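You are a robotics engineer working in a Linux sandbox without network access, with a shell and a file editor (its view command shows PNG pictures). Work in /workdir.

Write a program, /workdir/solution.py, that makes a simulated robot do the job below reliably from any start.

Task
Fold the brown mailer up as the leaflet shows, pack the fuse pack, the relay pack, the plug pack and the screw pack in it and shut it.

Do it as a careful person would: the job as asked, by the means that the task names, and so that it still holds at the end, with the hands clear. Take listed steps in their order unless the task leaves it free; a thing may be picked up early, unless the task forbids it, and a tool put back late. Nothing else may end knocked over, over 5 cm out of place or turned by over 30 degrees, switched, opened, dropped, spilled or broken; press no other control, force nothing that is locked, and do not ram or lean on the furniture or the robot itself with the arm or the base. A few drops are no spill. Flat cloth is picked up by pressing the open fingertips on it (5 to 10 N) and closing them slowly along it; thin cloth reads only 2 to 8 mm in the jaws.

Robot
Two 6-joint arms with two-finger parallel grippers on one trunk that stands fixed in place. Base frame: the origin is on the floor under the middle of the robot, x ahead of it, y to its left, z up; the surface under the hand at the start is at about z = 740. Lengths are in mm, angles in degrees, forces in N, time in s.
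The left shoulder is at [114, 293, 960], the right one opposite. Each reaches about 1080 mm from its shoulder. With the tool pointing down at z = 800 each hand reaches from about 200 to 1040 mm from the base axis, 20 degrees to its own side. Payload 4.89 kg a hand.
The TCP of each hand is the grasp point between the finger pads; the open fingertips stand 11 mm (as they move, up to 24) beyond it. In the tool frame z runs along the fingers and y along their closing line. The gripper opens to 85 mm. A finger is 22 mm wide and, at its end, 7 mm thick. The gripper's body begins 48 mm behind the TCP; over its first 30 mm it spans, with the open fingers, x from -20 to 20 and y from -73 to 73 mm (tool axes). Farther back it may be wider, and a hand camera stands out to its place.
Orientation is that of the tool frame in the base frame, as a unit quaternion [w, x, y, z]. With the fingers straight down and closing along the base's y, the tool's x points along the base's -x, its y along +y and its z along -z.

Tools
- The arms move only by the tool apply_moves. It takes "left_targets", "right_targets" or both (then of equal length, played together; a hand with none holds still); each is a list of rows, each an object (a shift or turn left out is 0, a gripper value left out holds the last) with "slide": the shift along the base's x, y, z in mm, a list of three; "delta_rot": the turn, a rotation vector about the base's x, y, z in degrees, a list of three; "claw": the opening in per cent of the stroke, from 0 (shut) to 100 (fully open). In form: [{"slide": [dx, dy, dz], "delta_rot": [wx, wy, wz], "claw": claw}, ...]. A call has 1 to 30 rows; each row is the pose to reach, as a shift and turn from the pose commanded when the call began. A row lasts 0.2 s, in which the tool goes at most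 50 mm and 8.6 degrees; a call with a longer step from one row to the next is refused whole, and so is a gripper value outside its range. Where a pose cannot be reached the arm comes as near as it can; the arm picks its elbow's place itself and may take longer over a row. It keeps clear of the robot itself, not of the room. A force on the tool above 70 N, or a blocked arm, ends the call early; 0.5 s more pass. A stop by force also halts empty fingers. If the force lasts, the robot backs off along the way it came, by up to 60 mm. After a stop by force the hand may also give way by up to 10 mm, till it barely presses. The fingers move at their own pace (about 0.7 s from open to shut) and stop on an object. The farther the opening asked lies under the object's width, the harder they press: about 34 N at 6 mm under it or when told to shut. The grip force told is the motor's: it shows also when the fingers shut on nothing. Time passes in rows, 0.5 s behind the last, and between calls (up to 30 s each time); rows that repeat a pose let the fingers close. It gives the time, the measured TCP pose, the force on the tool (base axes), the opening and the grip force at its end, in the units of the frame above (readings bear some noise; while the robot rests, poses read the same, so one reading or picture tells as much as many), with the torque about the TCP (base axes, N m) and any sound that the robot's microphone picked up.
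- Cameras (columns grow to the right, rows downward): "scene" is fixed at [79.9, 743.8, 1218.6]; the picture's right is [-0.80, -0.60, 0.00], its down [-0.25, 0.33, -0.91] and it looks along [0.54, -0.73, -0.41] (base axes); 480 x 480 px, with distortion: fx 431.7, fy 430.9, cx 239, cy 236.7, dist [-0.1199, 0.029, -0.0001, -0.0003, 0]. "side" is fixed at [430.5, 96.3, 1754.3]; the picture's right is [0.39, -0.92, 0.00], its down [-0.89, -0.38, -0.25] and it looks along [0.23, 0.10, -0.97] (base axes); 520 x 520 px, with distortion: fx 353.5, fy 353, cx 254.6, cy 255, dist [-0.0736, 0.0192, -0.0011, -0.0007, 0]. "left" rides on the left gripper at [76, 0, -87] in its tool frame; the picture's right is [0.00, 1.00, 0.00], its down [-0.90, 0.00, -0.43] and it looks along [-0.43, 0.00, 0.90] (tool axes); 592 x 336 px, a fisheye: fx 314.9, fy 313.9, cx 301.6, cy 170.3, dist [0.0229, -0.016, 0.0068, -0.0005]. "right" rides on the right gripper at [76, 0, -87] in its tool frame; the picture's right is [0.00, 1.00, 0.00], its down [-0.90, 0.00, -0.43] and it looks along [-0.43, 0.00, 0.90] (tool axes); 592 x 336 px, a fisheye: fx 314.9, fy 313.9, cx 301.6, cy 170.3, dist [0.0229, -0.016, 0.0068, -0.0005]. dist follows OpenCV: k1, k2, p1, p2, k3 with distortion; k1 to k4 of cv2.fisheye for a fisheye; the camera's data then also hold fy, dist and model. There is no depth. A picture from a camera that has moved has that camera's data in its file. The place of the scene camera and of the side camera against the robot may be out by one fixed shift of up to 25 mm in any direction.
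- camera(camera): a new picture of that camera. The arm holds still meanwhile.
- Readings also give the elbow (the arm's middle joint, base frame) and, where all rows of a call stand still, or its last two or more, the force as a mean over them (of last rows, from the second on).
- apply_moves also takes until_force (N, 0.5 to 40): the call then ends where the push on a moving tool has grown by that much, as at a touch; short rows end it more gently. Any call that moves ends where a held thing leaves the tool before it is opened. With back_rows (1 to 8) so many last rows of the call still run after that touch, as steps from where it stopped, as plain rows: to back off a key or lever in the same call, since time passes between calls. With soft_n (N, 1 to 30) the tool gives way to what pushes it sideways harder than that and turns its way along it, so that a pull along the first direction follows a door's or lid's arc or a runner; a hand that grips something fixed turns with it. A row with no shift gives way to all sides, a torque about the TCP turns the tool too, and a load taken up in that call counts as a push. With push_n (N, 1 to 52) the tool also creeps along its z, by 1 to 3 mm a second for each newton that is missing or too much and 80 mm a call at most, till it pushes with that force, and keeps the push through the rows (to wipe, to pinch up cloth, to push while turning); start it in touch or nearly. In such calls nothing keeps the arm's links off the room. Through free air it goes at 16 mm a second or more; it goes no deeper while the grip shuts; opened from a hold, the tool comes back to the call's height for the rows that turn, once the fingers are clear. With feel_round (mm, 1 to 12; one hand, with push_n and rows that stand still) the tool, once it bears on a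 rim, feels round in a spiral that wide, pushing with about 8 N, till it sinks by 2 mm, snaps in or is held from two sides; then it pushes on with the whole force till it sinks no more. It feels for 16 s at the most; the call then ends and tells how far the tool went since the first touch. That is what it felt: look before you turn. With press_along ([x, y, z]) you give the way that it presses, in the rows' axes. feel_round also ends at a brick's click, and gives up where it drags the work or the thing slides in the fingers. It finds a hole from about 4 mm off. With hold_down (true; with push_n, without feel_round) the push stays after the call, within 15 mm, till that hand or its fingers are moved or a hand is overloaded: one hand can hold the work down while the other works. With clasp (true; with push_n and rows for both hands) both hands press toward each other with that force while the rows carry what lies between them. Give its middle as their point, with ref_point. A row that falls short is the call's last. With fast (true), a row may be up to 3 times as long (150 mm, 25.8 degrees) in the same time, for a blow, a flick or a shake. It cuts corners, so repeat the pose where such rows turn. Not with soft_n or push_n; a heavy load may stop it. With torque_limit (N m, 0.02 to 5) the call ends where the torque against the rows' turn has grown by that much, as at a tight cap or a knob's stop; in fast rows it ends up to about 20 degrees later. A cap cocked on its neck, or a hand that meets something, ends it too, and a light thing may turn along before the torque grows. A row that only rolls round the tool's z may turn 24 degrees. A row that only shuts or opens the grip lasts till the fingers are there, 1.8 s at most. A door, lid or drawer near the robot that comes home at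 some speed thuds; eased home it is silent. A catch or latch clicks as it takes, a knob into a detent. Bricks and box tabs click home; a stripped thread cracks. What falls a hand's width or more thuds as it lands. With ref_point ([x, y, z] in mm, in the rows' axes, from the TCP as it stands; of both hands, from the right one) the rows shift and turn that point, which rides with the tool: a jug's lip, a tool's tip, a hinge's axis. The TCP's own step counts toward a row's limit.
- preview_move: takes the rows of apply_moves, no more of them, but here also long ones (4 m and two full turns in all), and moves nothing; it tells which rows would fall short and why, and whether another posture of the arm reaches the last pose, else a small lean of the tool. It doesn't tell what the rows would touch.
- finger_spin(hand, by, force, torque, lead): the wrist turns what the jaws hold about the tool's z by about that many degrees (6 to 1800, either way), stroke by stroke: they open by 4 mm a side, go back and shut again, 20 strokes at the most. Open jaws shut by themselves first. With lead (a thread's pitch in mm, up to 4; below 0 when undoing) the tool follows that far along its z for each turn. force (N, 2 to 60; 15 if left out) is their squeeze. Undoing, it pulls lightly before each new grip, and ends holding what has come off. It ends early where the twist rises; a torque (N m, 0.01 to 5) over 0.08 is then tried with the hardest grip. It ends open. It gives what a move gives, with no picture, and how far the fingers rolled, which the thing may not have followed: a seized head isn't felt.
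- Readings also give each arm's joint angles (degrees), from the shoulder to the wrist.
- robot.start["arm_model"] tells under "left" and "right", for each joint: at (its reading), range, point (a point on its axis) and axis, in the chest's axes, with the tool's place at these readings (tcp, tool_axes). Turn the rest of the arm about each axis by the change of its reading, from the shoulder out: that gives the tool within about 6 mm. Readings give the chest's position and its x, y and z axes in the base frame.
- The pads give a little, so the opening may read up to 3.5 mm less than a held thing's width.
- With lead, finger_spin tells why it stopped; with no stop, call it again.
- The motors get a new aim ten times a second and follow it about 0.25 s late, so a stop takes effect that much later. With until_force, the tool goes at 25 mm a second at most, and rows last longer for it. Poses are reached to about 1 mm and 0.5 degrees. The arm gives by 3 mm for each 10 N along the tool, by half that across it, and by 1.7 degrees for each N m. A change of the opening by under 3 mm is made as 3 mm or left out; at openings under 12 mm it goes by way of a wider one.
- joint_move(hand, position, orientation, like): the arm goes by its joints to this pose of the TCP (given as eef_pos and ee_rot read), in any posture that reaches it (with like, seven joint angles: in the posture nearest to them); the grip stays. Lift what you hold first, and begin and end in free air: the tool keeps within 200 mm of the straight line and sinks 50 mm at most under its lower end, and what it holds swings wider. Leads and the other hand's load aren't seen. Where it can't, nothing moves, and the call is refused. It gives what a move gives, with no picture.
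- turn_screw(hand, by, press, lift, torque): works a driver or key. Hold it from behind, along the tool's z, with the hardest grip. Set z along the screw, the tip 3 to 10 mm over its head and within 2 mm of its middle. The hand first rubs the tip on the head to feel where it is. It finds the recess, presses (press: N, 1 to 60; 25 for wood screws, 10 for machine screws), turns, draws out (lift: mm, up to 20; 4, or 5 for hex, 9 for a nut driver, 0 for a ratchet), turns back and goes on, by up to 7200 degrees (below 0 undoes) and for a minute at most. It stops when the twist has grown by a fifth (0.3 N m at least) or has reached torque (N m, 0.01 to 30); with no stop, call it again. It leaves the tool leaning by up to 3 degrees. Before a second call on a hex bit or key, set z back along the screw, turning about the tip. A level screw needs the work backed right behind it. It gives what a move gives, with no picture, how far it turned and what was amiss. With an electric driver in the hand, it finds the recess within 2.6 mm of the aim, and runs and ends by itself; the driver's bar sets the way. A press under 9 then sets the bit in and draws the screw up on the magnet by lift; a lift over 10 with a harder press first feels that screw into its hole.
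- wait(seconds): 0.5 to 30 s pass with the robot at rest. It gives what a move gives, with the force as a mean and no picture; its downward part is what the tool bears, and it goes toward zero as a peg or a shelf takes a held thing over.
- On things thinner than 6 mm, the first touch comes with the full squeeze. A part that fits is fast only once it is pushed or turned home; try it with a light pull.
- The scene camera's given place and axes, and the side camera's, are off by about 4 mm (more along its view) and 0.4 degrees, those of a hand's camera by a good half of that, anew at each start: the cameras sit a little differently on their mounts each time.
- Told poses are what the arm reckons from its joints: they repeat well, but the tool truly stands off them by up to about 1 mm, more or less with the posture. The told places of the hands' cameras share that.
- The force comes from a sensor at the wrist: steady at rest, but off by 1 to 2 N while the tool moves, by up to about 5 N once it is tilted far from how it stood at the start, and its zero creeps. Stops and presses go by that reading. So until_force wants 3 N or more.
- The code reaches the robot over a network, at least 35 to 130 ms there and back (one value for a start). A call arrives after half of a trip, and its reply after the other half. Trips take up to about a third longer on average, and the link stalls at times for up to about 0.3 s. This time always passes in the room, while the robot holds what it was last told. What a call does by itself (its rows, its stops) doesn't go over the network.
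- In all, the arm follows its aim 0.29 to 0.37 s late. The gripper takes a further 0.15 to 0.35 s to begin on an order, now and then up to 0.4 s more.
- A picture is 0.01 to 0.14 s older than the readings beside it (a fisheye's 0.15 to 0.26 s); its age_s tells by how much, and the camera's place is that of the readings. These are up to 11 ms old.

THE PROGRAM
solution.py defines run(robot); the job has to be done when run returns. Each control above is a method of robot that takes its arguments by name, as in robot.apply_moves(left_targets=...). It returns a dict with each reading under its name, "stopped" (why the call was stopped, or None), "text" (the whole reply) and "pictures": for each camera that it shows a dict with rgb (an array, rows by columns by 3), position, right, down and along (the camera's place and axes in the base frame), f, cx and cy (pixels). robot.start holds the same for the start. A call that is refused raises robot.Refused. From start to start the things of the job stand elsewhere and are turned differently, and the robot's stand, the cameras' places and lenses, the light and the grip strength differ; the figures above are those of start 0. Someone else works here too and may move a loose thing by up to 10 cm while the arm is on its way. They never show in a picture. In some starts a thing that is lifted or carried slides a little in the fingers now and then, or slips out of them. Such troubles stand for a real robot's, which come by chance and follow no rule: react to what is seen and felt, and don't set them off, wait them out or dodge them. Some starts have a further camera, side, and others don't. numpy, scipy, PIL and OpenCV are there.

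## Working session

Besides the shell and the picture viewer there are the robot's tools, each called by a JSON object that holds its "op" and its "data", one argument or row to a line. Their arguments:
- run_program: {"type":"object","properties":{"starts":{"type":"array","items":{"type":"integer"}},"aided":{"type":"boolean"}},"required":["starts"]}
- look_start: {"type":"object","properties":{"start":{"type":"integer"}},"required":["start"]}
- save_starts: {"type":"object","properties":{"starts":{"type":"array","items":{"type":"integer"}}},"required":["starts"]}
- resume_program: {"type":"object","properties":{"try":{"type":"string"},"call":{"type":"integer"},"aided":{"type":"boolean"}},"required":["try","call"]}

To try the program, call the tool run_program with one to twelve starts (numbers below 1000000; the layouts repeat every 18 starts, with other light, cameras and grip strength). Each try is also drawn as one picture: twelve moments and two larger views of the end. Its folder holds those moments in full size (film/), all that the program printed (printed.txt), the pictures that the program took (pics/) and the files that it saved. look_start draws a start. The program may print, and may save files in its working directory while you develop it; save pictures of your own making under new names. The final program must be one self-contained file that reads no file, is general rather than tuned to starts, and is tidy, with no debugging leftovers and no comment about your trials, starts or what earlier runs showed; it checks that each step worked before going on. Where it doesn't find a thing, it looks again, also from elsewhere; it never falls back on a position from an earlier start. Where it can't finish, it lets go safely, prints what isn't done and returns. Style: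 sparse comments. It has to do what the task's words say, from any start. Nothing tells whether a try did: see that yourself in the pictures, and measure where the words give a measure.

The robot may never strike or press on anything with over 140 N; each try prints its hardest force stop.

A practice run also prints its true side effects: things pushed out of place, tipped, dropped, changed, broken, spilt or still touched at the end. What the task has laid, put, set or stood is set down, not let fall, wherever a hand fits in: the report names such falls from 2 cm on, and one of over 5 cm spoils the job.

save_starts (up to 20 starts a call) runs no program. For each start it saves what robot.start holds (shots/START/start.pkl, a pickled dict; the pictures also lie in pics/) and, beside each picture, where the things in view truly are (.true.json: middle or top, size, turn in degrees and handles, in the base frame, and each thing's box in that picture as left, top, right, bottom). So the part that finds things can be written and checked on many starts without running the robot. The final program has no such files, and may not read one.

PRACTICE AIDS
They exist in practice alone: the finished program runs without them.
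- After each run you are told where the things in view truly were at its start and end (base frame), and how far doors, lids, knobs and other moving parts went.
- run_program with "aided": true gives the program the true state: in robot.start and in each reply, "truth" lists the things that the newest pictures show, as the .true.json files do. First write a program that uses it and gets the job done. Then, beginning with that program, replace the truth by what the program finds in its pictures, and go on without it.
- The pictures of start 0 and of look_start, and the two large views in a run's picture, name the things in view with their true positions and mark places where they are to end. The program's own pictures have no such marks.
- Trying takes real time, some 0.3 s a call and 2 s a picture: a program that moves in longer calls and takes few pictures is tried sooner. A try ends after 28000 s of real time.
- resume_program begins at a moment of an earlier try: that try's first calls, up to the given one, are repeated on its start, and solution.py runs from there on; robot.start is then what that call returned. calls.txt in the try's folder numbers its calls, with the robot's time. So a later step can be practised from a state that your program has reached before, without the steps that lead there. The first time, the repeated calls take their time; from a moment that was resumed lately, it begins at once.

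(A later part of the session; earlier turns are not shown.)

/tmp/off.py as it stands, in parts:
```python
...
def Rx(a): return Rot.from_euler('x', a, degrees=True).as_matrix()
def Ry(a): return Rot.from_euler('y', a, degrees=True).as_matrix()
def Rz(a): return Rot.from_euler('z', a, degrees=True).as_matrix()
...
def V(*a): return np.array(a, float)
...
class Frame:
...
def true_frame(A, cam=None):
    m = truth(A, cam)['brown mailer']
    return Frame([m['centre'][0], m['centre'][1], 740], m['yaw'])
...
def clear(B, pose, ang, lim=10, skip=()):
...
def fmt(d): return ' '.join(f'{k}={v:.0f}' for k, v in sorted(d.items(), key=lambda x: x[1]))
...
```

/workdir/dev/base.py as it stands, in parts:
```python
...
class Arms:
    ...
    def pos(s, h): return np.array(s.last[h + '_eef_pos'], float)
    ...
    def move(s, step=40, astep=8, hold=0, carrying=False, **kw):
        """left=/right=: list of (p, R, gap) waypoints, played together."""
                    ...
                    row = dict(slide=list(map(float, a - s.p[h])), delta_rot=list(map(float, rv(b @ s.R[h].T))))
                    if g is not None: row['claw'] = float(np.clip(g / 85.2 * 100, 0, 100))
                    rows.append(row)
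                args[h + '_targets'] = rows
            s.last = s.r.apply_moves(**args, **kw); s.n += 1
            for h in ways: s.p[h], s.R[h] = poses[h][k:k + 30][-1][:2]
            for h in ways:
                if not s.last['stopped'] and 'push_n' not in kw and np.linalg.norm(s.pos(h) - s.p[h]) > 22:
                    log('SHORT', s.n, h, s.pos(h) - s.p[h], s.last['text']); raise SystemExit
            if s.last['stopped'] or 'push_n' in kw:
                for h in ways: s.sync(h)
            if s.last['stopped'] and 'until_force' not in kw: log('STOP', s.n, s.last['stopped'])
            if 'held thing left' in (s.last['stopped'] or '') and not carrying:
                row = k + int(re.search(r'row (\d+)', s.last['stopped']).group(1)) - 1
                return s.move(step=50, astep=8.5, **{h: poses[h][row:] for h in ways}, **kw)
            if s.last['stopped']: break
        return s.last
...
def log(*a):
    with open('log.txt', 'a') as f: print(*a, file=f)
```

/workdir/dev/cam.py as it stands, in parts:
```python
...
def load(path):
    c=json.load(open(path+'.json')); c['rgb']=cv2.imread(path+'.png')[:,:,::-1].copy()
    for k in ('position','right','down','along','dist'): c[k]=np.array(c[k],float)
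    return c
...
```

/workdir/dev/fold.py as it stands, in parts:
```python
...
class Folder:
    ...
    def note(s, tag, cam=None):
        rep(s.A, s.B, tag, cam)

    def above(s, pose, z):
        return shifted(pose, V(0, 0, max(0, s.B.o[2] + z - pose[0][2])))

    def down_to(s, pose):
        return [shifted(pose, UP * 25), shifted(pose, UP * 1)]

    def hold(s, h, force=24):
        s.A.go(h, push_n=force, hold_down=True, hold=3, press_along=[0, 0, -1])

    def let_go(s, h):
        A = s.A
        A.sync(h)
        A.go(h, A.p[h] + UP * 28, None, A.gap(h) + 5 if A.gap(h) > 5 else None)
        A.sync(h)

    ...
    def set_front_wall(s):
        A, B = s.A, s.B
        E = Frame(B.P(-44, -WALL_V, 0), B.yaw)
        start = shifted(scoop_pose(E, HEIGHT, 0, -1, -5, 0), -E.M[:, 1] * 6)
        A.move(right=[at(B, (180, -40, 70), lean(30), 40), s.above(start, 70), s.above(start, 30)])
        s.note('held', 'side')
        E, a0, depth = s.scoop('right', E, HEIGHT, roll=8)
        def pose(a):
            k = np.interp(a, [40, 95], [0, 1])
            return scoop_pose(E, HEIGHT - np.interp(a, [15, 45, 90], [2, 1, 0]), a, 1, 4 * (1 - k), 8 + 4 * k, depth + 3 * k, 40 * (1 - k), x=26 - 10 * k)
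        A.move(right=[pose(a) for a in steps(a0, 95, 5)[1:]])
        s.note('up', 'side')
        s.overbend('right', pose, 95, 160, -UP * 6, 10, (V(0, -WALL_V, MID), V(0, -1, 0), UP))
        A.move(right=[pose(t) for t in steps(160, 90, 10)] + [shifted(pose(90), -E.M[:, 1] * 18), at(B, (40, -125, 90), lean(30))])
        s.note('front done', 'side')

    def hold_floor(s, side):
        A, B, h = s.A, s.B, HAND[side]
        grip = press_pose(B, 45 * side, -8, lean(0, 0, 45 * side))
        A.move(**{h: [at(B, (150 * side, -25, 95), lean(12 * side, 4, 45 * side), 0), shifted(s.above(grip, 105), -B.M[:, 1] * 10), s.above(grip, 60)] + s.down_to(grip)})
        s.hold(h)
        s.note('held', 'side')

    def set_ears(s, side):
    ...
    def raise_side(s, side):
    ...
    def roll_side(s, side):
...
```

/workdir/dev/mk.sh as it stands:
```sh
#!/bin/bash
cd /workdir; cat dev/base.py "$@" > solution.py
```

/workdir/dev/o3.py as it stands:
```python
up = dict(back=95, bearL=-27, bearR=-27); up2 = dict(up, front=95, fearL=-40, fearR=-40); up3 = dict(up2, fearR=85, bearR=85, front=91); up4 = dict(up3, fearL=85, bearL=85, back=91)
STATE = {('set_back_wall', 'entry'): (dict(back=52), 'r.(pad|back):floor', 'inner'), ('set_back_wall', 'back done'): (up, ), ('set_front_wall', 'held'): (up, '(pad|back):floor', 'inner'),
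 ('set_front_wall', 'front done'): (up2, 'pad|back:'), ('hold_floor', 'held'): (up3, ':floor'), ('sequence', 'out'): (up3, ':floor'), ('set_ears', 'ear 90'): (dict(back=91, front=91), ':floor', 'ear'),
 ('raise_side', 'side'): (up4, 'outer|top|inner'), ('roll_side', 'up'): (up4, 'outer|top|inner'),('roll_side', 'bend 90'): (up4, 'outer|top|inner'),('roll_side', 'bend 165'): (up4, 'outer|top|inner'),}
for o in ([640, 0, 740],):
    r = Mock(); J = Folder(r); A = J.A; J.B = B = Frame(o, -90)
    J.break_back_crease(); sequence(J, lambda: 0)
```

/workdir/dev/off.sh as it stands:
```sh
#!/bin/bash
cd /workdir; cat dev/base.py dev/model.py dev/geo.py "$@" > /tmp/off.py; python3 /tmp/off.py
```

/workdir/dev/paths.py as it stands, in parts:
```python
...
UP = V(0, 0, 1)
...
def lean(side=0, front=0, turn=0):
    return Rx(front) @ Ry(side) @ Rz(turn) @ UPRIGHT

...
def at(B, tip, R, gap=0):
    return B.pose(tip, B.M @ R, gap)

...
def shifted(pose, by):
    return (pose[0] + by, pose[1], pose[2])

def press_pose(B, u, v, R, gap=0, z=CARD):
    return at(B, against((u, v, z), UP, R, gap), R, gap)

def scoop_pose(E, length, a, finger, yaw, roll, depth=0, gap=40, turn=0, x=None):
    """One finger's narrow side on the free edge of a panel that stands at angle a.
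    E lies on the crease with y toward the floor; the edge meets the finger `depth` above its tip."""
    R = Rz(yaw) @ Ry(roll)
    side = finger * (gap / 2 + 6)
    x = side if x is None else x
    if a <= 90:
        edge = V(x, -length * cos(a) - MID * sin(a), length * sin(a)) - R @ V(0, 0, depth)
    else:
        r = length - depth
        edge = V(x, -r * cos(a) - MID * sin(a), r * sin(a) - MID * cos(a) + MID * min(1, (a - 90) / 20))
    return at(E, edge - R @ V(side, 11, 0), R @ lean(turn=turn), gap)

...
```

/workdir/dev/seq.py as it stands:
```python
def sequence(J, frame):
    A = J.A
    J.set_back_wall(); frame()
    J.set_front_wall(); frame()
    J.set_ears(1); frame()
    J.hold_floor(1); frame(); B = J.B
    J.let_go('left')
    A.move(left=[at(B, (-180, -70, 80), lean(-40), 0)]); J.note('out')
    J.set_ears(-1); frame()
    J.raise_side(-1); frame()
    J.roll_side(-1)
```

```bash
cd /workdir; python3 - <<'E'
s=open('dev/paths.py').read()
s=s.replace("def scoop_pose(E, length, a, finger, yaw, roll, depth=0, gap=40, turn=0, x=None):","def scoop_pose(E, length, a, finger, yaw, roll, depth=0, gap=40, turn=0, x=None, front=0):")
s=s.replace("return at(E, edge - R @ V(side, 11, 0), R @ lean(turn=turn), gap)","return at(E, edge - R @ V(side, 11, 0), Rx(front) @ R @ lean(turn=turn), gap)")
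open('dev/paths.py','w').write(s)
E
time dev/off.sh dev/paths.py dev/fold.py dev/seq.py dev/mock.py dev/o3.py; cat dev/e4.py; python3 -c "
import json
for t in json.load(open('shots/3/pics/000_side.true.json'))['things']: print(t)" | cut -c1-400
```

```text
5s break_back_crease held: el 27/88<104 q5 63..101/104..139 q6 61..87/90..90 q7 -78..-9/2..36 aa 202 gg 149 low 122  
7s scoop table 1.7: el 32/104<104 q5 73..73/140..140 q6 61..61/90..90 q7 -78..-78/36..36 aa 211 gg 161 low 122  
13s scoop edge 8 0.0: el 32/102<104 q5 73..73/139..140 q6 61..61/90..90 q7 -78..-78/35..35 aa 198 gg 148 low 122  
15s scoop scooped: el 32/102<110 q5 73..73/139..151 q6 61..61/77..90 q7 -78..-78/21..35 aa 196 gg 146 low 122  
26s break_back_crease up: el 32/66<109 q5 73..73/112..147 q6 61..61/76..77 q7 -78..-78/14..21 aa 107 gg 45 low 122  
27s break_back_crease eased: el 32/70<92 q5 73..73/114..125 q6 61..61/76..77 q7 -78..-78/14..18 aa 114 gg 47 low 122  
30s break_back_crease free: el 31/92<92 q5 70..120/125..125 q6 61..70/77..77 q7 -89..-78/18..18 aa 157 gg 105 low 150  
34s break_back_crease rocked: el 87/92<109 q5 125..144/125..148 q6 70..70/77..77 q7 -88..-88/18..21 aa 232 gg 146 low 152  
35s break_back_crease down: el 107/111<111 q5 144..144/148..148 q6 70..70/77..77 q7 -88..-88/21..21 aa 235 gg 155 low 152  
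40s set_back_wall entry: el 107/31<116 q5 144..144/47..148 q6 70..70/42..77 q7 -88..-88/-24..21 aa 235 gg 155 low 52  r.pad:bearR=4 r.link:table=5 r.pad:back=5 r.back:bearR=6 r.link:wingR=7 r.back:back=7 r.back:lid=8
57s overbend got 174: el 107/33<107 q5 144..144/49..125 q6 70..70/42..84 q7 -88..-88/-20..19 aa 214 gg 134 low 56  
60s set_back_wall eased: el 107/69<107 q5 144..144/91..124 q6 70..70/42..84 q7 -88..-88/-19..19 aa 214 gg 134 low 118  
61s set_back_wall back done: el 107/62<107 q5 144..144/74..82 q6 70..70/42..48 q7 -88..-88/-27..-19 aa 405 gg 999 low 107  l.pad:innerL=0 r.back:bearR=3 r.pad:bearR=4 l.back:innerL=6
64s set_front_wall held: el 107/77<115 q5 144..144/89..143 q6 70..70/49..90 q7 -88..-88/-22..39 aa 141 gg 99 low 152  r.pad:front=8
66s scoop table 1.7: el 107/99<107 q5 144..144/137..137 q6 70..70/90..90 q7 -88..-88/39..39 aa 141 gg 97 low 152  
72s scoop edge 8 0.0: el 107/97<107 q5 144..144/136..137 q6 70..70/90..90 q7 -88..-88/38..39 aa 140 gg 91 low 152  
74s scoop scooped: el 107/96<107 q5 144..144/136..144 q6 70..70/83..90 q7 -88..-88/26..38 aa 140 gg 90 low 152  
79s set_front_wall up: el 107/95<107 q5 144..144/136..142 q6 70..70/79..83 q7 -88..-88/26..26 aa 169 gg 90 low 152  
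92s overbend got 167: el 107/89<107 q5 144..144/135..137 q6 70..70/79..79 q7 -88..-88/24..26 aa 173 gg 81 low 152  
95s set_front_wall front done: el 107/89<120 q5 144..144/135..149 q6 70..70/61..80 q7 -88..-88/15..27 aa 174 gg 81 low 152  r.plug:lid=0 r.plug:flap=0 r.body:flap=5
100s set_ears ear 90: el 107/112<144 q5 144..144/152..209 q6 70..70/45..59 q7 -88..-88/-4..51 aa 357 gg 999 low 90  l.pad:innerL=0 r.pad:outerR=4 r.back:outerR=4 l.back:innerL=6
108s overbend got 146: el 107/111<112 q5 144..144/153..155 q6 70..70/45..45 q7 -88..-88/1..4 aa 384 gg 999 low 114  
110s set_ears ear done: el 107/111<115 q5 144..144/136..154 q6 70..70/45..46 q7 -88..-88/-11..3 aa 389 gg 999 low 114  
116s set_ears ear 90: el 107/52<107 q5 144..144/79..151 q6 70..70/45..55 q7 -88..-88/-45..0 aa 404 gg 999 low 114  l.pad:innerL=0 r.link:wingR=2 r.pad:outerR=3 r.back:outerR=4 l.back:innerL=6
123s overbend got 146: el 107/105<107 q5 144..144/152..157 q6 70..70/45..45 q7 -88..-88/1..3 aa 383 gg 999 low 113  
126s set_ears ear done: el 107/104<107 q5 144..144/133..157 q6 70..70/45..45 q7 -88..-88/-10..3 aa 388 gg 999 low 113  
131s hold_floor held: el 107/90<108 q5 144..144/125..138 q6 70..70/49..90 q7 -88..-88/-36..-14 aa 208 gg 151 low 152  l.pad:innerL=0 r.plug:flap=0 r.link:lid=0 r.plug:lid=0 r.link:wingR=2 r.body:flap=2 r.body:lid=4 r.link:flap=5 l.back:innerL=6 r.link:front=6
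135s sequence out: el 107/91<121 q5 133..140/133..133 q6 50..70/90..90 q7 -88..-10/-23..-23 aa 208 gg 151 low 167  r.plug:lid=0 r.link:lid=1 r.link:wingR=2 r.body:flap=2 r.link:front=6 r.body:lid=6
140s set_ears ear 90: el 112/91<144 q5 149..209/133..133 q6 45..58/90..90 q7 -4..51/-23..-23 aa 206 gg 105 low 90  l.pad:outerL=4 l.back:outerL=4 r.plug:lid=6 r.link:front=6 r.link:lid=7 r.link:wingR=7
148s overbend got 146: el 111/91<112 q5 153..155/133..133 q6 45..45/90..90 q7 1..4/-23..-23 aa 184 gg 78 low 114  
151s set_ears ear done: el 111/91<115 q5 136..154/133..133 q6 45..46/90..90 q7 -11..3/-23..-23 aa 188 gg 83 low 114  
156s set_ears ear 90: el 52/91<105 q5 79..151/133..133 q6 45..55/90..90 q7 -45..0/-23..-23 aa 207 gg 110 low 114  l.link:wingL=2 l.pad:outerL=3 l.back:outerL=4 r.plug:lid=6 r.link:front=6 r.link:lid=7 r.link:wingR=7
164s overbend got 146: el 105/91<106 q5 152..157/133..133 q6 45..45/90..90 q7 1..3/-23..-23 aa 184 gg 80 low 113  
166s set_ears ear done: el 104/91<106 q5 133..157/133..133 q6 45..45/90..90 q7 -10..3/-23..-23 aa 188 gg 84 low 113  
172s scoop table 1.7: el 96/91<105 q5 117..140/133..133 q6 48..90/90..90 q7 -90..-18/-23..-23 aa 196 gg 148 low 162  
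178s scoop edge 8 0.0: el 104/91<105 q5 140..140/133..133 q6 90..90/90..90 q7 -90..-89/-23..-23 aa 182 gg 999 low 163  
180s scoop scooped: el 104/91<114 q5 140..159/133..133 q6 90..92/90..90 q7 -89..-79/-23..-23 aa 178 gg 999 low 163  
187s raise_side side: el 102/91<113 q5 140..157/133..133 q6 92..94/90..90 q7 -79..-69/-23..-23 aa 82 gg 60 low 167  r.pad:floor=1 r.plug:lid=6 r.link:front=6 r.link:lid=7 r.back:floor=7 r.link:wingR=7
188s raise_side eased: el 105/91<112 q5 142..150/133..133 q6 92..94/90..90 q7 -79..-71/-23..-23 aa 104 gg 83 low 167  
192s roll_side entry: el 106/91<112 q5 119..146/133..133 q6 35..89/90..90 q7 -75..-25/-23..-23 aa 193 gg 999 low 87  
194s roll_side up: el 103/91<113 q5 135..138/133..133 q6 40..70/90..90 q7 -16..11/-23..-23 aa 121 gg 56 low 137  r.pad:floor=1 r.plug:lid=6 r.link:front=6 r.link:lid=7 r.back:floor=7 r.link:wingR=7
196s roll_side bend 90: el 102/91<103 q5 137..139/133..133 q6 71..72/90..90 q7 11..14/-23..-23 aa 92 gg 34 low 167  l.pad:fearL=0 r.pad:floor=1 r.plug:lid=6 r.link:front=6 l.plug:wingL=6 r.link:lid=7 r.back:floor=7 r.link:wingR=7
198s roll_side bend 130: el 97/91<101 q5 135..138/133..133 q6 76..85/90..90 q7 15..18/-23..-23 aa 51 gg 24 low 167  
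200s roll_side bend 165: el 95/91<96 q5 133..134/133..133 q6 88..90/90..90 q7 19..19/-23..-23 aa 38 gg 16 low 167  l.pad:fearL=0 r.pad:floor=1 l.plug:lid=6 l.plug:flap=6 l.plug:wingL=6 r.plug:lid=6 r.link:front=6 l.back:fearL=7 l.link:fearL=7 r.link:lid=7 r.back:floor=7 r.link:wingR=7
201s roll_side bend 180: el 96/91<97 q5 134..134/133..133 q6 90..90/90..90 q7 18..19/-23..-23 aa 47 gg 26 low 167  
203s roll_side squeeze: el 97/91<97 q5 134..134/133..133 q6 90..90/90..90 q7 18..18/-23..-23 aa 49 gg 28 low 167  
204s roll_side open: el 97/91<97 q5 134..134/133..133 q6 90..90/90..90 q7 18..18/-23..-23 aa 49 gg 27 low 167  
def run(robot):
    J = Folder(robot); A = J.A; J.B = B = true_frame(A, 'side')
    pose = lambda a: back_wall_pose(B, a)
    A.move(left=[pose(a) for a in steps(47, 118, 8)])
    for a in range(122, 162, 5):
        A.move(left=[shifted(pose(a), -UP * np.interp(a, [135, 160], [0, 10]))], hold=1)
        J.note(f'a {a}', 'side'); log(A.last['right_torque'])
        if a in (132, 142): robot.camera(camera='scene'); robot.camera(camera='left')
        if A.last['stopped']: break
{'name': 'brown mailer', 'centre': [625.0, -15.0, 741.0], 'size': [186.0, 108.0, 3.0], 'yaw': -94.0, 'tilt': 0, 'foot_top_z': [740.0, 743.0], 'box': [260, 258, 341, 319]}
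{'name': 'fuse pack', 'centre': [843.0, 255.0, 748.0], 'size': [60.0, 40.0, 17.0], 'yaw': -179.0, 'tilt': 0, 'foot_top_z': [740.0, 757.0], 'box': [214, 175, 233, 200]}
{'name': 'brown mailer inside', 'top': [629.0, -15.0, 743.0], 'size': [142.0, 81.0], 'yaw': -94.0}
{'name': 'relay pack', 'centre': [616.0, 426.0, 748.0], 'size': [56.0, 36.0, 17.0], 'yaw': -138.0, 'tilt': 0, 'foot_top_z': [740.0, 757.0], 'box': [127, 236, 149, 261]}
{'name': 'plug pack', 'centre': [555.0, -277.0, 748.0], 'size': [58.0, 38.0, 17.0], 'yaw': 125.0, 'tilt': 0, 'foot_top_z': [740.0, 757.0], 'box': [381, 328, 409, 350]}
{'name': 'screw pack', 'centre': [650.0, -330.0, 748.0], 'size': [52.0, 34.0, 17.0], 'yaw': -116.0, 'tilt': 0, 'foot_top_z': [740.0, 757.0], 'box': [409, 296, 434, 320]}
{'name': 'brown mailer right inner wall', 'centre': [613.0, -203.0, 741.0], 'handles': [[612.0, -224.0, 741.0]], 'moves': 'turns', 'axis': [-1.0, 0.06, 0.0], 'pivot': [615.0, -174.0, 741.0], 'now': 0.0, 'shut_open': [90.0, 0.0], 'box': [354, 288, 385, 331]}
{'name': 'brown mailer right wall top', 'centre': [615.0, -170.0, 741.0], 'moves': 'turns', 'axis': [-1.0, 0.06, 0.0], 'pivot': [615.0, -167.0, 741.0], 'now': 0.0, 'shut_open': [90.0, 0.0], 'box': [351, 287, 364, 325]}
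{'name': 'brown mailer right back ear', 'centre': [700.0, -133.0, 741.0], 'handles': [[695.0, -151.0, 741.0]], 'moves': 'turns', 'axis': [-1.0, 0.06, 0.0], 'pivot': [703.0, -110.0, 741.0], 'now': 0.0, 'shut_open': [90.0, 0.0], 'box': [340, 259, 362, 284]}
{'name': 'brown mailer right outer wall', 'centre': [617.0, -138.0, 741.0], 'moves': 'turns', 'axis': [-1.0, 0.06, 0.0], 'pivot': [619.0, -108.0, 741.0], 'now': -0.0, 'shut_open': [90.0, 0.0], 'box': [329, 280, 363, 326]}
{'name': 'brown mailer left inner wall', 'centre': [637.0, 173.0, 741.0], 'handles': [[638.0, 194.0, 741.0]], 'moves': 'turns', 'axis': [1.0, -0.06, 0.0], 'pivot': [635.0, 144.0, 741.0], 'now': 0.0, 'shut_open': [90.0, 0.0], 'box': [216, 246, 249, 287]}
{'name': 'brown mailer right lid wing', 'centre': [784.0, -129.0, 741.0], 'handles': [[794.0, -150.0, 741.0]], 'moves': 'turns', 'axis': [-1.0, 0.06, 0.0], 'pivot': [783.0, -107.0, 741.0], 'now': 0.0, 'shut_open': [90.0, 0.0], 'box': [343, 224, 369, 258]}
{'name': 'brown mailer left wall top', 'centre': [635.0, 141.0, 741.0], 'moves': 'turns', 'axis': [1.0, -0.06, 0.0], 'pivot': [635.0, 137.0, 741.0], 'now': 0.0, 'shut_open': [90.0, 0.0], 'box': [236, 252, 251, 287]}
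{'name': 'brown mailer right front ear', 'centre': [536.0, -123.0, 741.0], 'handles': [[539.0, -142.0, 741.0]], 'moves': 'turns', 'axis': [-1.0, 0.06, 0.0], 'pivot': [535.0, -99.0, 741.0], 'now': -0.0, 'shut_open': [90.0, 0.0], 'box': [321, 319, 346, 342]}
{'name': 'brown mailer left outer wall', 'centre': [633.0, 108.0, 741.0], 'moves': 'turns', 'axis': [1.0, -0.06, 0.0], 'pivot': [631.0, 78.0, 741.0], 'now': -0.0, 'shut_open': [90.0, 0.0], 'box': [238, 251, 273, 296]}
{'name': 'brown mailer left front ear', 'centre': [550.0, 104.0, 741.0], 'handles': [[555.0, 122.0, 741.0]], 'moves': 'turns', 'axis': [1.0, -0.06, 0.0], 'pivot': [547.0, 80.0, 741.0], 'now': -0.0, 'shut_open': [90.0, 0.0], 'box': [238, 292, 261, 317]}
real	0m9.495s
user	0m9.593s
sys	0m0.058s
```

```bash
cd /workdir; python3 - <<'E'
s=open('dev/paths.py').read()
s=s.replace("Rx(front) @ R @ lean(turn=turn), gap)","R @ lean(turn=turn), gap)").replace("    R = Rz(yaw) @ Ry(roll)\n","    R = Rx(front) @ Rz(yaw) @ Ry(roll)\n")
open('dev/paths.py','w').write(s)
s=open('dev/fold.py').read()
s=s.replace("40 * (1 - k), x=26 - 10 * k)","40 * (1 - k), x=26 - 10 * k, front=np.interp(a, [100, 135], [0, 13]))")
s=s.replace("""[at(B, (150 * side, -25, 95), lean(12 * side, 4, 45 * side), 0), shifted(s.above(grip, 105), -B.M[:, 1] * 10), s.above(grip, 60)] + s.down_to(grip)""",
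"""[at(B, (165 * side, -60, 90), lean(20 * side, 8, 45 * side), 0), at(B, (45 * side, -22, 80), lean(0, 8, 45 * side)), at(B, (45 * side, -10, 35), lean(0, 3, 45 * side)), shifted(grip, UP)]""")
open('dev/fold.py','w').write(s)
E
time dev/off.sh dev/paths.py dev/fold.py dev/seq.py dev/mock.py dev/o3.py | grep -E "front done|hold_floor|sequence"
```

```text
95s set_front_wall front done: el 107/94<120 q5 144..144/136..156 q6 70..70/61..85 q7 -88..-88/15..27 aa 179 gg 81 low 152  r.link:front=5
131s hold_floor held: el 107/91<120 q5 144..144/133..149 q6 70..70/49..93 q7 -88..-88/-41..-15 aa 208 gg 152 low 152  l.pad:innerL=0 r.plug:lid=0 r.link:lid=1 r.link:wingR=2 r.body:flap=2 r.plug:flap=3 l.back:innerL=6 r.link:front=6 r.body:lid=6
135s sequence out: el 107/91<121 q5 133..140/133..133 q6 50..70/90..90 q7 -88..-10/-23..-23 aa 208 gg 151 low 167  r.plug:lid=0 r.link:lid=1 r.link:wingR=2 r.body:flap=2 r.link:front=6 r.body:lid=6
real	0m9.562s
user	0m9.717s
sys	0m0.040s
```

```bash
cd /workdir; python3 - <<'E'
s=open('dev/fold.py').read()
s=s.replace("press_pose(B, 45 * side, -8, lean(0, 0, 45 * side))","press_pose(B, 45 * side, -5, lean(0, 7, 45 * side))")
s=s.replace("at(B, (45 * side, -22, 80), lean(0, 8, 45 * side)), at(B, (45 * side, -10, 35), lean(0, 3, 45 * side))","at(B, (45 * side, -22, 80), lean(0, 9, 45 * side)), at(B, (45 * side, -9, 35), lean(0, 7, 45 * side))")
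open('dev/fold.py','w').write(s)
E
time dev/off.sh dev/paths.py dev/fold.py dev/seq.py dev/mock.py dev/o3.py | grep -E "front done|hold_floor|sequence|bend"
cat > dev/e3.py <<'E'
def run(robot):
    J = Folder(robot); A = J.A; J.B = true_frame(A, 'side')
    sequence(J, lambda: setattr(J, 'B', true_frame(A)))
E
dev/mk.sh dev/model.py dev/paths.py dev/fold.py dev/seq.py dev/e3.py
```

```text
57s overbend got 174: el 107/33<107 q5 144..144/49..125 q6 70..70/42..84 q7 -88..-88/-20..19 aa 214 gg 134 low 56  
92s overbend got 167: el 107/95<107 q5 144..144/137..156 q6 70..70/80..85 q7 -88..-88/25..26 aa 178 gg 82 low 152  
95s set_front_wall front done: el 107/94<120 q5 144..144/136..156 q6 70..70/61..85 q7 -88..-88/15..27 aa 179 gg 81 low 152  r.link:front=5
108s overbend got 146: el 107/111<112 q5 144..144/153..155 q6 70..70/45..45 q7 -88..-88/1..4 aa 384 gg 999 low 114  
123s overbend got 146: el 107/105<107 q5 144..144/152..157 q6 70..70/45..45 q7 -88..-88/1..3 aa 383 gg 999 low 113  
131s hold_floor held: el 107/96<120 q5 144..144/134..149 q6 70..70/49..94 q7 -88..-88/-41..-15 aa 210 gg 152 low 152  l.pad:innerL=0 r.link:front=1 l.back:innerL=6 r.link:lid=8 r.link:wingR=8
135s sequence out: el 107/96<121 q5 133..140/143..143 q6 50..70/93..93 q7 -88..-10/-22..-22 aa 209 gg 150 low 167  r.link:front=1 r.link:lid=8 r.link:wingR=8
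148s overbend got 146: el 111/96<112 q5 153..155/143..143 q6 45..45/93..93 q7 1..4/-22..-22 aa 183 gg 79 low 114  
164s overbend got 146: el 105/96<106 q5 152..157/143..143 q6 45..45/93..93 q7 1..3/-22..-22 aa 187 gg 80 low 113  
196s roll_side bend 90: el 102/96<103 q5 137..139/143..143 q6 71..72/93..93 q7 11..14/-22..-22 aa 93 gg 29 low 167  l.pad:fearL=0 r.pad:floor=1 r.link:front=1 l.plug:wingL=6 r.back:floor=7
198s roll_side bend 130: el 97/96<101 q5 135..138/143..143 q6 76..85/93..93 q7 15..18/-22..-22 aa 52 gg 20 low 167  
200s roll_side bend 165: el 95/96<96 q5 133..134/143..143 q6 88..90/93..93 q7 19..19/-22..-22 aa 39 gg 16 low 167  l.pad:fearL=0 r.pad:floor=1 r.link:front=1 l.plug:lid=6 l.plug:flap=6 l.plug:wingL=6 r.back:floor=7 l.back:fearL=7 l.link:fearL=7
201s roll_side bend 180: el 96/96<97 q5 134..134/143..143 q6 90..90/93..93 q7 18..19/-22..-22 aa 47 gg 25 low 167  
real	0m9.434s
user	0m9.603s
sys	0m0.029s
```

{"op": "resume_program", "data": {
  "try": "023_start3",
  "call": 24,
  "aided": true
}}

```text
start 3: the program ran to its end; ended at 124 s after 33 calls; force stops 0; side effects: sk box left inner is still touched; picture: runs/027_start3/film.png
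truly, at the start (base frame, mm): brown mailer middle [625.0, -15.0, 741.0], turned -94.0 degrees; fuse pack middle [843.0, 255.0, 748.0], turned -179.0 degrees; brown mailer inside top [629.0, -15.0, 743.0], turned -94.0 degrees; relay pack middle [616.0, 426.0, 748.0], turned -138.0 degrees; plug pack middle [555.0, -277.0, 748.0], turned 125.0 degrees; screw pack middle [650.0, -330.0, 748.0], turned -116.0 degrees; brown mailer right inner wall middle [613.0, -203.0, 741.0], turned to 0.0 degrees (shut 90.0, open 0.0); brown mailer right wall top middle [615.0, -170.0, 741.0], turned to 0.0 degrees (shut 90.0, open 0.0); brown mailer right back ear middle [700.0, -133.0, 741.0], turned to 0.0 degrees (shut 90.0, open 0.0); brown mailer right outer wall middle [617.0, -138.0, 741.0], turned to -0.0 degrees (shut 90.0, open 0.0); brown mailer left inner wall middle [637.0, 173.0, 741.0], turned to 0.0 degrees (shut 90.0, open 0.0); brown mailer right lid wing middle [784.0, -129.0, 741.0], turned to 0.0 degrees (shut 90.0, open 0.0); brown mailer left wall top middle [635.0, 141.0, 741.0], turned to 0.0 degrees (shut 90.0, open 0.0); brown mailer right front ear middle [536.0, -123.0, 741.0], turned to -0.0 degrees (shut 90.0, open 0.0); brown mailer left outer wall middle [633.0, 108.0, 741.0], turned to -0.0 degrees (shut 90.0, open 0.0); brown mailer left front ear middle [550.0, 104.0, 741.0], turned to -0.0 degrees (shut 90.0, open 0.0)
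truly, at the end (base frame, mm): brown mailer middle [672.0, 17.0, 742.0], turned -78.0 degrees; fuse pack middle [843.0, 255.0, 748.0], turned -179.0 degrees; brown mailer inside top [676.0, 18.0, 743.0], turned -78.0 degrees; relay pack middle [616.0, 426.0, 748.0], turned -138.0 degrees; plug pack middle [555.0, -277.0, 748.0], turned 125.0 degrees; screw pack middle [650.0, -330.0, 748.0], turned -116.0 degrees; brown mailer left inner wall middle [633.0, 201.0, 741.0], turned to 1.0 degrees (shut 90.0, open 0.0); brown mailer left wall top middle [640.0, 169.0, 741.0], turned to -0.9 degrees (shut 90.0, open 0.0); brown mailer left outer wall middle [647.0, 137.0, 742.0], turned to -0.1 degrees (shut 90.0, open 0.0); brown mailer right back ear middle [757.0, -78.0, 771.0], turned to -32.9 degrees (shut 90.0, open 0.0); brown mailer left back ear middle [715.0, 136.0, 771.0], turned to -41.6 degrees (shut 90.0, open 0.0); brown mailer right lid wing middle [733.0, -76.0, 853.0], turned to 0.3 degrees (shut 90.0, open 0.0); brown mailer left front ear middle [568.0, 111.0, 742.0], turned to 1.3 degrees (shut 90.0, open 0.0); brown mailer left lid wing middle [690.0, 126.0, 853.0], turned to 0.3 degrees (shut 90.0, open 0.0); brown mailer right wall top middle [705.0, -136.0, 742.0], turned to -0.0 degrees (shut 90.0, open 0.0); brown mailer right inner wall middle [711.0, -167.0, 742.0], turned to -0.2 degrees (shut 90.0, open 0.0)
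truly, parts that move: brown mailer right inner wall turns from 90 (shut) to 0 (open) degrees: 0 at the start, -0.2 to 0 on the way, -0.2 at the end; brown mailer right wall top turns from 90 (shut) to 0 (open) degrees: 0 at the start, 0 to 0 on the way, -0 at the end; brown mailer right back ear turns from 90 (shut) to 0 (open) degrees: 0 at the start, -75.6 to 0.2 on the way, -32.9 at the end; brown mailer right outer wall turns from 90 (shut) to 0 (open) degrees: -0 at the start, -0 to 0.2 on the way, 0.2 at the end; brown mailer left inner wall turns from 90 (shut) to 0 (open) degrees: 0 at the start, -0.1 to 1.6 on the way, 1 at the end; brown mailer right lid wing turns from 90 (shut) to 0 (open) degrees: 0 at the start, 0 to 0.3 on the way, 0.3 at the end; brown mailer left wall top turns from 90 (shut) to 0 (open) degrees: 0 at the start, -0.9 to 1.2 on the way, -0.9 at the end; brown mailer right front ear turns from 90 (shut) to 0 (open) degrees: -0 at the start, -0 to 0.1 on the way, -0 at the end
```

```bash
cd /workdir; dev/L | sed 's/| l [^|]*|/|/' | cut -c1-190
```

```text
/workdir/runs/027_start3
[4 52s] entry B=52 | r [64.3 93.5 24.5] F[1.5 0.6 1.9] g0
[8 68s] got 163 B=162 LBE=-76 RBE=-76 | box [0. 0. 1.] -1 t0 | r [30.8 21.5 15.2] F[ 2.6 -1.5 15.8] g0
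[10 71s] eased B=98 LBE=-42 RBE=-42 | box [0. 0. 2.] -1 t0 | r [62.2 69.3 43.9] F[ 0.8 -0.3  0.9] g0
[12 73s] back done LBE=-42 RBE=-33 | box [0. 0. 2.] -1 t0 | r [172.1  73.6  71.5] F[0.8 0.1 1.3] g0
[14 76s] held B=98 F=1 LBE=-42 | r [ -45.2 -133.1    7.8] F[ 0.3 -0.1 -0.1] g40
[16 79s] table -0.5 B=98 F=1 LBE=-42 | r [ -45.4 -132.9   -0.5] F[ 0.3 -1.6  2. ] g40 stopped in row 3 (right hand): touch; 
[17 81s] edge 2.2 2.6 B=98 F=1 LBE=-42 | box [0. 0. 2.] 1 t0 | r [ -44.1 -126.    -0.3] F[ 0.3 -4.2  0.3] g40
[18 84s] scooped B=98 F=4 LBE=-42 LIW=2 LOW=-3 LWT=1 | box [0. 2. 4.] 1 t0 | r [ -42.8 -124.2    3. ] F[ 1.3 -3.8  0. ] g40
[20 88s] up B=97 LBE=-42 LFE=1 LIW=1 | box [-7. 47.  2.] 12 t0 | r [-33.6 -60.8  49.9] F[-0.1 -0.8 -0.5] g0
[23 101s] got 167 B=97 LBE=-42 LFE=1 LIW=1 | box [-7. 46.  2.] 12 t0 | r [-33.3 -18.9  12. ] F[-0.9 -0.1  0. ] g0
[25 106s] front done B=97 LBE=-42 LFE=1 LIW=1 | box [-7. 46.  2.] 12 t0 | r [  40.6 -124.2   89.3] F[-0.5  0.1  0.5] g0
[27 111s] ear 90 LBE=-42 LIW=1 RBE=-33 | r [ 96.1 -24.   10.6] F[ 0.4 -0.1  0.7] g0
[30 119s] got 144 LBE=-42 LIW=1 RBE=-33 | r [ 73.6 -26.3  10.4] F[ 0.4 -0.1  0.9] g0
[32 122s] ear done LBE=-42 LFE=1 LIW=1 | r [172.2 -29.2  74.2] F[-0.2  0.1  0. ] g0
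SHORT 33 right [107.5 -23.6  63.3] t: 123.7
left_eef_pos: [634.7, 198.7, 761.9]
left_ee_rot: [0.13, 0.712, 0.681, -0.114]
left_contact_force: [0.2, -1.2, 38.7]
left_still pressing with: 40
left_torque: [0.27, -0.43, 0.16]
left_finger_gap: 63.3
left_gripper_force: 15.3
left_joint angles: [0.5, 35.4, 0.0, 109.2, 145.6, 70.1, -91.8]
left_elbow: [306.2, 410.9, 1306.1]
right_eef_pos: [826.7, -111.7, 831.4]
right_ee_rot: [-0.141, -0.347, 0.858, 0.352]
right_contact_force: [-0.3, -1.0, 0.8]
right_torque: [0.06, -0.09, -0.1]
right_finger_gap: 0.0
right_gripper_force: 33.9
right_joint angles: [3.3, 80.3, 0.0, 6.0, 53.6, 57.7, -50.5]
right_elbow: [478.0, -389.1, 1032.1]
right hand out of reach, approached as far as the arm can: row 5 (row 5: joint 3 at its end (1 is at the shoulder); short by 16.0 mm and 3.0 degrees)
right joints allow a turn about the tool's z of: [220.0, -120.0]
chest position: [-0.5, -0.3, 960.0]
chest axes: [[1.0, 0.0001, 0.0008], [-0.0001, 1.0, 0.0003], [-0.0008, -0.0003, 1.0]]
```

```bash
cd /workdir; cat > dev/o5.py <<'E'
import itertools
B = Frame([630, 0, 740], -90)
res = []
states = [dict(back=100, bearL=-40, bearR=-40, front=f, fearL=e, fearR=e) for f, e in ((110, 0), (125, 0), (140, 0), (150, 0), (162, 0), (162, -76))]
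for u, v, side, front, turn in itertools.product((-66, -76), (22, 28, 34), (-30, -38, -45), (5, 12, 18, 25), (0, -20, 20)):
    pose = press_pose(B, u, v, lean(side, front, turn))
    m = {}
    for st in states:
        for k, d in clear(B, pose, st, 14, skip=('floor', 'outerL', 'topL', 'innerL')).items(): m[k] = min(m.get(k, 99), d)
    res.append((min(m.values(), default=14), (u, v, side, front, turn), fmt(m)[:130]))
for r in sorted(res, reverse=True)[:12]: print(round(r[0]), *r[1:])
E
time dev/off.sh dev/paths.py dev/o5.py
```

```text
6 (-76, 28, -45, 12, 0) body:wingL=6 link-:wingL=7 link-:bearL=8 link+:fearL=8 link-:back=8 link-:fearL=9 link-:lid=11 link-:front=12 pad+:back=12 pad-:ba
5 (-76, 34, -45, 18, 0) pad+:back=5 pad-:back=6 link-:bearL=6 back+:back=6 link-:wingL=6 back+:bearL=7 pad+:bearL=7 body:wingL=7 link-:back=7 back-:back=8
5 (-76, 28, -45, 18, 0) link-:fearL=5 link+:fearL=6 plug:wingL=9 link-:front=9 pad-:front=11 pad+:front=11 link-:bearL=11 link-:back=11 pad+:back=11 link-
5 (-76, 22, -45, 5, -20) back-:front=5 plug:wingL=6 pad-:front=6 link-:fearL=7 link+:fearL=8 pad+:front=8 pad-:fearL=9 link-:wingL=9 body:wingL=9 back-:fea
5 (-76, 34, -45, 25, 20) link+:fearL=5 pad-:back=5 pad+:back=6 link-:wingL=6 back-:back=6 link-:back=8 link-:bearL=8 link-:fearL=9 body:wingL=9 pad+:bearL=
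5 (-76, 34, -45, 25, 0) pad+:back=5 back+:back=6 pad-:back=6 back+:bearL=6 link-:fearL=7 pad+:bearL=7 plug:wingL=8 link+:fearL=8 back-:back=9 link-:front=
4 (-66, 28, -45, 12, 0) body:wingL=4 link-:back=5 link-:bearL=5 link-:wingL=5 link+:fearL=7 link-:front=8 link-:fearL=8 plug:wingL=8 link+:bearL=8 link+:b
4 (-76, 34, -38, 25, 20) link+:fearL=4 pad-:back=5 pad+:back=6 back-:back=6 link-:wingL=7 link-:fearL=7 link-:back=8 link-:lid=8 link-:bearL=8 link-:front=
4 (-66, 34, -45, 25, 20) link+:fearL=4 link-:bearL=4 link-:back=4 pad-:back=5 link+:front=6 pad+:back=6 link-:lid=6 back-:back=6 link-:wingL=6 link-:front=
3 (-76, 34, -45, 12, -20) back+:back=3 back+:bearL=4 pad+:back=4 link-:bearL=4 link-:back=5 pad+:bearL=5 link-:wingL=5 body:wingL=6 link+:bearL=6 pad-:back=
3 (-76, 28, -45, 5, -20) link-:wingL=3 body:wingL=4 link-:bearL=5 link-:back=6 link+:bearL=8 back+:back=9 back+:bearL=9 pad+:back=9 pad+:bearL=10 pad-:back
3 (-76, 34, -38, 18, 0) plug:wingL=3 link-:bearL=4 link-:back=4 body:wingL=5 link-:wingL=5 pad+:back=5 pad-:back=6 back+:back=7 back+:bearL=7 pad+:bearL=7
real	0m9.778s
user	0m9.851s
sys	0m0.048s
```

```bash
cd /workdir; python3 - <<'E'
s=open('dev/fold.py').read()
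s=s.replace("""        A.move(right=[at(B, (180, -40, 70), lean(30), 40), s.above(start, 70), s.above(start, 30)])
        s.note('held', 'side')
""","""        grip = press_pose(B, -76, 27, lean(-45, 12))
        s.let_go('left')
        A.move(left=[press_pose(B, -165, -10, lean(-45, 12), z=30), press_pose(B, -100, 15, lean(-45, 12), z=14), shifted(grip, UP * 8), shifted(grip, UP)],
               right=[at(B, (180, -40, 70), lean(30), 40), s.above(start, 70), s.above(start, 30)])
        s.hold('left')
        s.note('held', 'side')
""")
s=s.replace("press_pose(B, 45 * side, -5, lean(0, 7, 45 * side))","press_pose(B, 45 * side, -3, lean(0, 6, 45 * side))")
s=s.replace("at(B, (45 * side, -9, 35), lean(0, 7, 45 * side))","at(B, (45 * side, -7, 35), lean(0, 6, 45 * side))")
open('dev/fold.py','w').write(s)
s=open('dev/seq.py').read()
s=s.replace("A.move(left=[at(B, (-180, -70, 80), lean(-40), 0)])","A.move(left=[at(B, (-120, 0, 50), lean(-45, 10), 0), at(B, (-180, -70, 80), lean(-40), 0)])")
open('dev/seq.py','w').write(s)
s=open('dev/base.py').read()
s=s.replace("log('SHORT', s.n, h, s.pos(h) - s.p[h], s.last['text'])","log('SHORT', s.n, h, s.pos(h) - s.p[h], s.last[h + '_joint angles'])")
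open('dev/base.py','w').write(s)
E
time dev/off.sh dev/paths.py dev/fold.py dev/seq.py dev/mock.py dev/o3.py | grep -E "front|hold_floor|sequence|ear 90|overb"; cat runs/027*/calls.txt | cut -c1-100 | sed -n 30,42p
```

```text
57s overbend got 174: el 107/33<107 q5 144..144/49..125 q6 70..70/42..84 q7 -88..-88/-20..19 aa 214 gg 134 low 56  
68s set_front_wall held: el 107/64<119 q5 138..167/74..143 q6 44..70/48..90 q7 -88..3/-27..39 aa 139 gg 47 low 110  l.back:outerL=4 r.pad:front=8 l.plug:wingL=8
82s set_front_wall up: el 108/95<108 q5 167..167/136..142 q6 45..45/79..83 q7 3..3/26..26 aa 155 gg 50 low 110  
96s overbend got 167: el 108/95<108 q5 167..167/137..156 q6 45..45/80..85 q7 3..3/25..26 aa 158 gg 21 low 110  
99s set_front_wall front done: el 108/94<120 q5 167..167/136..156 q6 45..45/61..85 q7 3..3/15..27 aa 159 gg 22 low 110  r.link:front=5
104s set_ears ear 90: el 108/112<144 q5 167..167/152..209 q6 45..45/45..59 q7 3..3/-4..51 aa 344 gg 173 low 90  r.pad:outerR=4 r.back:outerR=4 l.back:outerL=4
112s overbend got 146: el 108/111<112 q5 167..167/153..155 q6 45..45/45..45 q7 3..3/1..4 aa 355 gg 143 low 110  
119s set_ears ear 90: el 108/52<108 q5 167..167/79..151 q6 45..45/45..55 q7 3..3/-45..0 aa 378 gg 161 low 110  r.link:wingR=2 r.pad:outerR=3 r.back:outerR=4 l.back:outerL=4
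127s overbend got 146: el 108/105<108 q5 167..167/152..157 q6 45..45/45..45 q7 3..3/1..3 aa 355 gg 139 low 110  
135s hold_floor held: el 108/95<120 q5 167..167/134..149 q6 45..45/49..94 q7 3..3/-41..-15 aa 188 gg 89 low 110  r.link:front=4 l.back:outerL=4 r.link:lid=4 r.link:wingR=5 r.plug:lid=5 r.plug:flap=6
137s sequence out: el 109/95<121 q5 138..164/141..141 q6 45..50/92..92 q7 -10..3/-22..-22 aa 183 gg 81 low 138  r.link:front=4 r.link:lid=4 r.link:wingR=5 r.plug:lid=5 l.link:wingL=7 l.plug:wingL=8
143s set_ears ear 90: el 112/95<144 q5 149..209/141..141 q6 45..58/92..92 q7 -4..51/-22..-22 aa 205 gg 102 low 90  r.link:front=4 l.pad:outerL=4 l.back:outerL=4
150s overbend got 146: el 111/95<112 q5 153..155/141..141 q6 45..45/92..92 q7 1..4/-22..-22 aa 183 gg 78 low 114  
158s set_ears ear 90: el 52/95<105 q5 79..151/141..141 q6 45..55/92..92 q7 -45..0/-22..-22 aa 209 gg 111 low 114  l.link:wingL=2 l.pad:outerL=3 r.link:front=4 l.back:outerL=4
166s overbend got 146: el 105/95<106 q5 152..157/141..141 q6 45..45/92..92 q7 1..3/-22..-22 aa 186 gg 80 low 113  
189s raise_side side: el 102/95<113 q5 140..157/141..141 q6 92..94/92..92 q7 -79..-69/-22..-22 aa 79 gg 59 low 167  r.pad:floor=1 r.link:front=4 r.back:floor=7
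197s roll_side up: el 103/95<113 q5 135..138/141..141 q6 40..70/92..92 q7 -16..11/-22..-22 aa 121 gg 52 low 137  r.pad:floor=1 r.link:front=4 r.back:floor=7
199s roll_side bend 90: el 102/95<103 q5 137..139/141..141 q6 71..72/92..92 q7 11..14/-22..-22 aa 93 gg 31 low 167  l.pad:fearL=0 r.pad:floor=1 r.link:front=4 l.plug:wingL=6 r.back:floor=7
202s roll_side bend 165: el 95/95<96 q5 133..134/141..141 q6 88..90/92..92 q7 19..19/-22..-22 aa 39 gg 16 low 167  l.pad:fearL=0 r.pad:floor=1 r.link:front=4 l.plug:lid=6 l.plug:flap=6 l.plug:wingL=6 l.back:fearL=7 r.back:floor=7 l.link:fearL=7
30 65.2 s apply_moves
31 67.9 s apply_moves
32 68.0 s camera
33 71.2 s apply_moves
34 71.3 s camera
35 73.1 s apply_moves
36 73.2 s camera
37 76.5 s apply_moves
38 76.7 s camera
39 77.8 s apply_moves
40 79.3 s apply_moves
41 80.9 s apply_moves
42 83.5 s apply_moves
real	0m10.565s
user	0m10.723s
sys	0m0.044s
```

```bash
cd /workdir; cat > dev/seq.py <<'E'
def sequence(J, frame, first=0):
    A = J.A
    def out():
        B = J.B
        J.let_go('left')
        A.move(left=[at(B, (-120, 0, 50), lean(-45, 10), 0), at(B, (-180, -70, 80), lean(-40), 0)]); J.note('out')
    todo = [J.set_back_wall, J.set_front_wall, lambda: J.set_ears(1), lambda: J.hold_floor(1), out, lambda: J.set_ears(-1), lambda: J.raise_side(-1), lambda: J.roll_side(-1)]
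    for f in todo[first:]: f(); frame()
E
cat > dev/e3.py <<'E'
def run(robot):
    J = Folder(robot); A = J.A; J.B = true_frame(A, 'side')
    sequence(J, lambda: setattr(J, 'B', true_frame(A)), 1)
E
dev/mk.sh dev/model.py dev/paths.py dev/fold.py dev/seq.py dev/e3.py
```

```text
(no output)
```

{"op": "resume_program", "data": {
  "try": "027_start3",
  "call": 36,
  "aided": true
}}

```text
start 3: the program ran to its end; ended at 225 s after 75 calls; force stops 0; side effects: sk box is still touched; sk box left inner is still touched; picture: runs/028_start3/film.png
truly, at the start (base frame, mm): brown mailer middle [625.0, -15.0, 741.0], turned -94.0 degrees; fuse pack middle [843.0, 255.0, 748.0], turned -179.0 degrees; brown mailer inside top [629.0, -15.0, 743.0], turned -94.0 degrees; relay pack middle [616.0, 426.0, 748.0], turned -138.0 degrees; plug pack middle [555.0, -277.0, 748.0], turned 125.0 degrees; screw pack middle [650.0, -330.0, 748.0], turned -116.0 degrees; brown mailer right inner wall middle [613.0, -203.0, 741.0], turned to 0.0 degrees (shut 90.0, open 0.0); brown mailer right wall top middle [615.0, -170.0, 741.0], turned to 0.0 degrees (shut 90.0, open 0.0); brown mailer right back ear middle [700.0, -133.0, 741.0], turned to 0.0 degrees (shut 90.0, open 0.0); brown mailer right outer wall middle [617.0, -138.0, 741.0], turned to -0.0 degrees (shut 90.0, open 0.0); brown mailer left inner wall middle [637.0, 173.0, 741.0], turned to 0.0 degrees (shut 90.0, open 0.0); brown mailer right lid wing middle [784.0, -129.0, 741.0], turned to 0.0 degrees (shut 90.0, open 0.0); brown mailer left wall top middle [635.0, 141.0, 741.0], turned to 0.0 degrees (shut 90.0, open 0.0); brown mailer right front ear middle [536.0, -123.0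, 741.0], turned to -0.0 degrees (shut 90.0, open 0.0); brown mailer left outer wall middle [633.0, 108.0, 741.0], turned to -0.0 degrees (shut 90.0, open 0.0); brown mailer left front ear middle [550.0, 104.0, 741.0], turned to -0.0 degrees (shut 90.0, open 0.0)
truly, at the end (base frame, mm): brown mailer middle [629.0, 14.0, 741.0], turned -90.0 degrees; fuse pack middle [843.0, 255.0, 748.0], turned -179.0 degrees; brown mailer inside top [633.0, 14.0, 743.0], turned -90.0 degrees; relay pack middle [616.0, 426.0, 748.0], turned -138.0 degrees; plug pack middle [555.0, -277.0, 748.0], turned 125.0 degrees; screw pack middle [650.0, -330.0, 748.0], turned -116.0 degrees; brown mailer left wall top middle [628.0, 105.0, 801.0], turned to 76.0 degrees (shut 90.0, open 0.0); brown mailer left inner wall middle [628.0, 91.0, 775.0], turned to 84.0 degrees (shut 90.0, open 0.0); brown mailer left outer wall middle [628.0, 108.0, 771.0], turned to 88.3 degrees (shut 90.0, open 0.0); brown mailer left front ear middle [596.0, 104.0, 771.0], turned to 89.3 degrees (shut 90.0, open 0.0); brown mailer left back ear middle [660.0, 104.0, 771.0], turned to 89.3 degrees (shut 90.0, open 0.0); brown mailer right front ear middle [597.0, -79.0, 771.0], turned to 83.7 degrees (shut 90.0, open 0.0); brown mailer right back ear middle [661.0, -79.0, 771.0], turned to 83.1 degrees (shut 90.0, open 0.0); brown mailer front wall middle [573.0, 13.0, 771.0], turned to 86.7 degrees (shut 90.0, open 0.0); brown mailer back wall middle [684.0, 14.0, 771.0], turned to 87.8 degrees (shut 90.0, open 0.0); brown mailer right outer wall middle [629.0, -109.0, 742.0], turned to 0.1 degrees (shut 90.0, open 0.0)
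truly, parts that move: brown mailer right inner wall turns from 90 (shut) to 0 (open) degrees: 0 at the start, 0 to 0.4 on the way, 0.4 at the end; brown mailer right wall top turns from 90 (shut) to 0 (open) degrees: 0 at the start, 0 to 1 on the way, 0.9 at the end; brown mailer right back ear turns from 90 (shut) to 0 (open) degrees: 0 at the start, -75.6 to 142.4 on the way, 83.1 at the end; brown mailer right outer wall turns from 90 (shut) to 0 (open) degrees: -0 at the start, -0 to 0.1 on the way, 0.1 at the end; brown mailer left inner wall turns from 90 (shut) to 0 (open) degrees: 0 at the start, -0.1 to 84 on the way, 84 at the end; brown mailer right lid wing turns from 90 (shut) to 0 (open) degrees: 0 at the start, 0 to 79 on the way, 44.4 at the end; brown mailer left wall top turns from 90 (shut) to 0 (open) degrees: 0 at the start, -0.8 to 99.3 on the way, 76 at the end; brown mailer right front ear turns from 90 (shut) to 0 (open) degrees: -0 at the start, -71.4 to 143.4 on the way, 83.7 at the end
```

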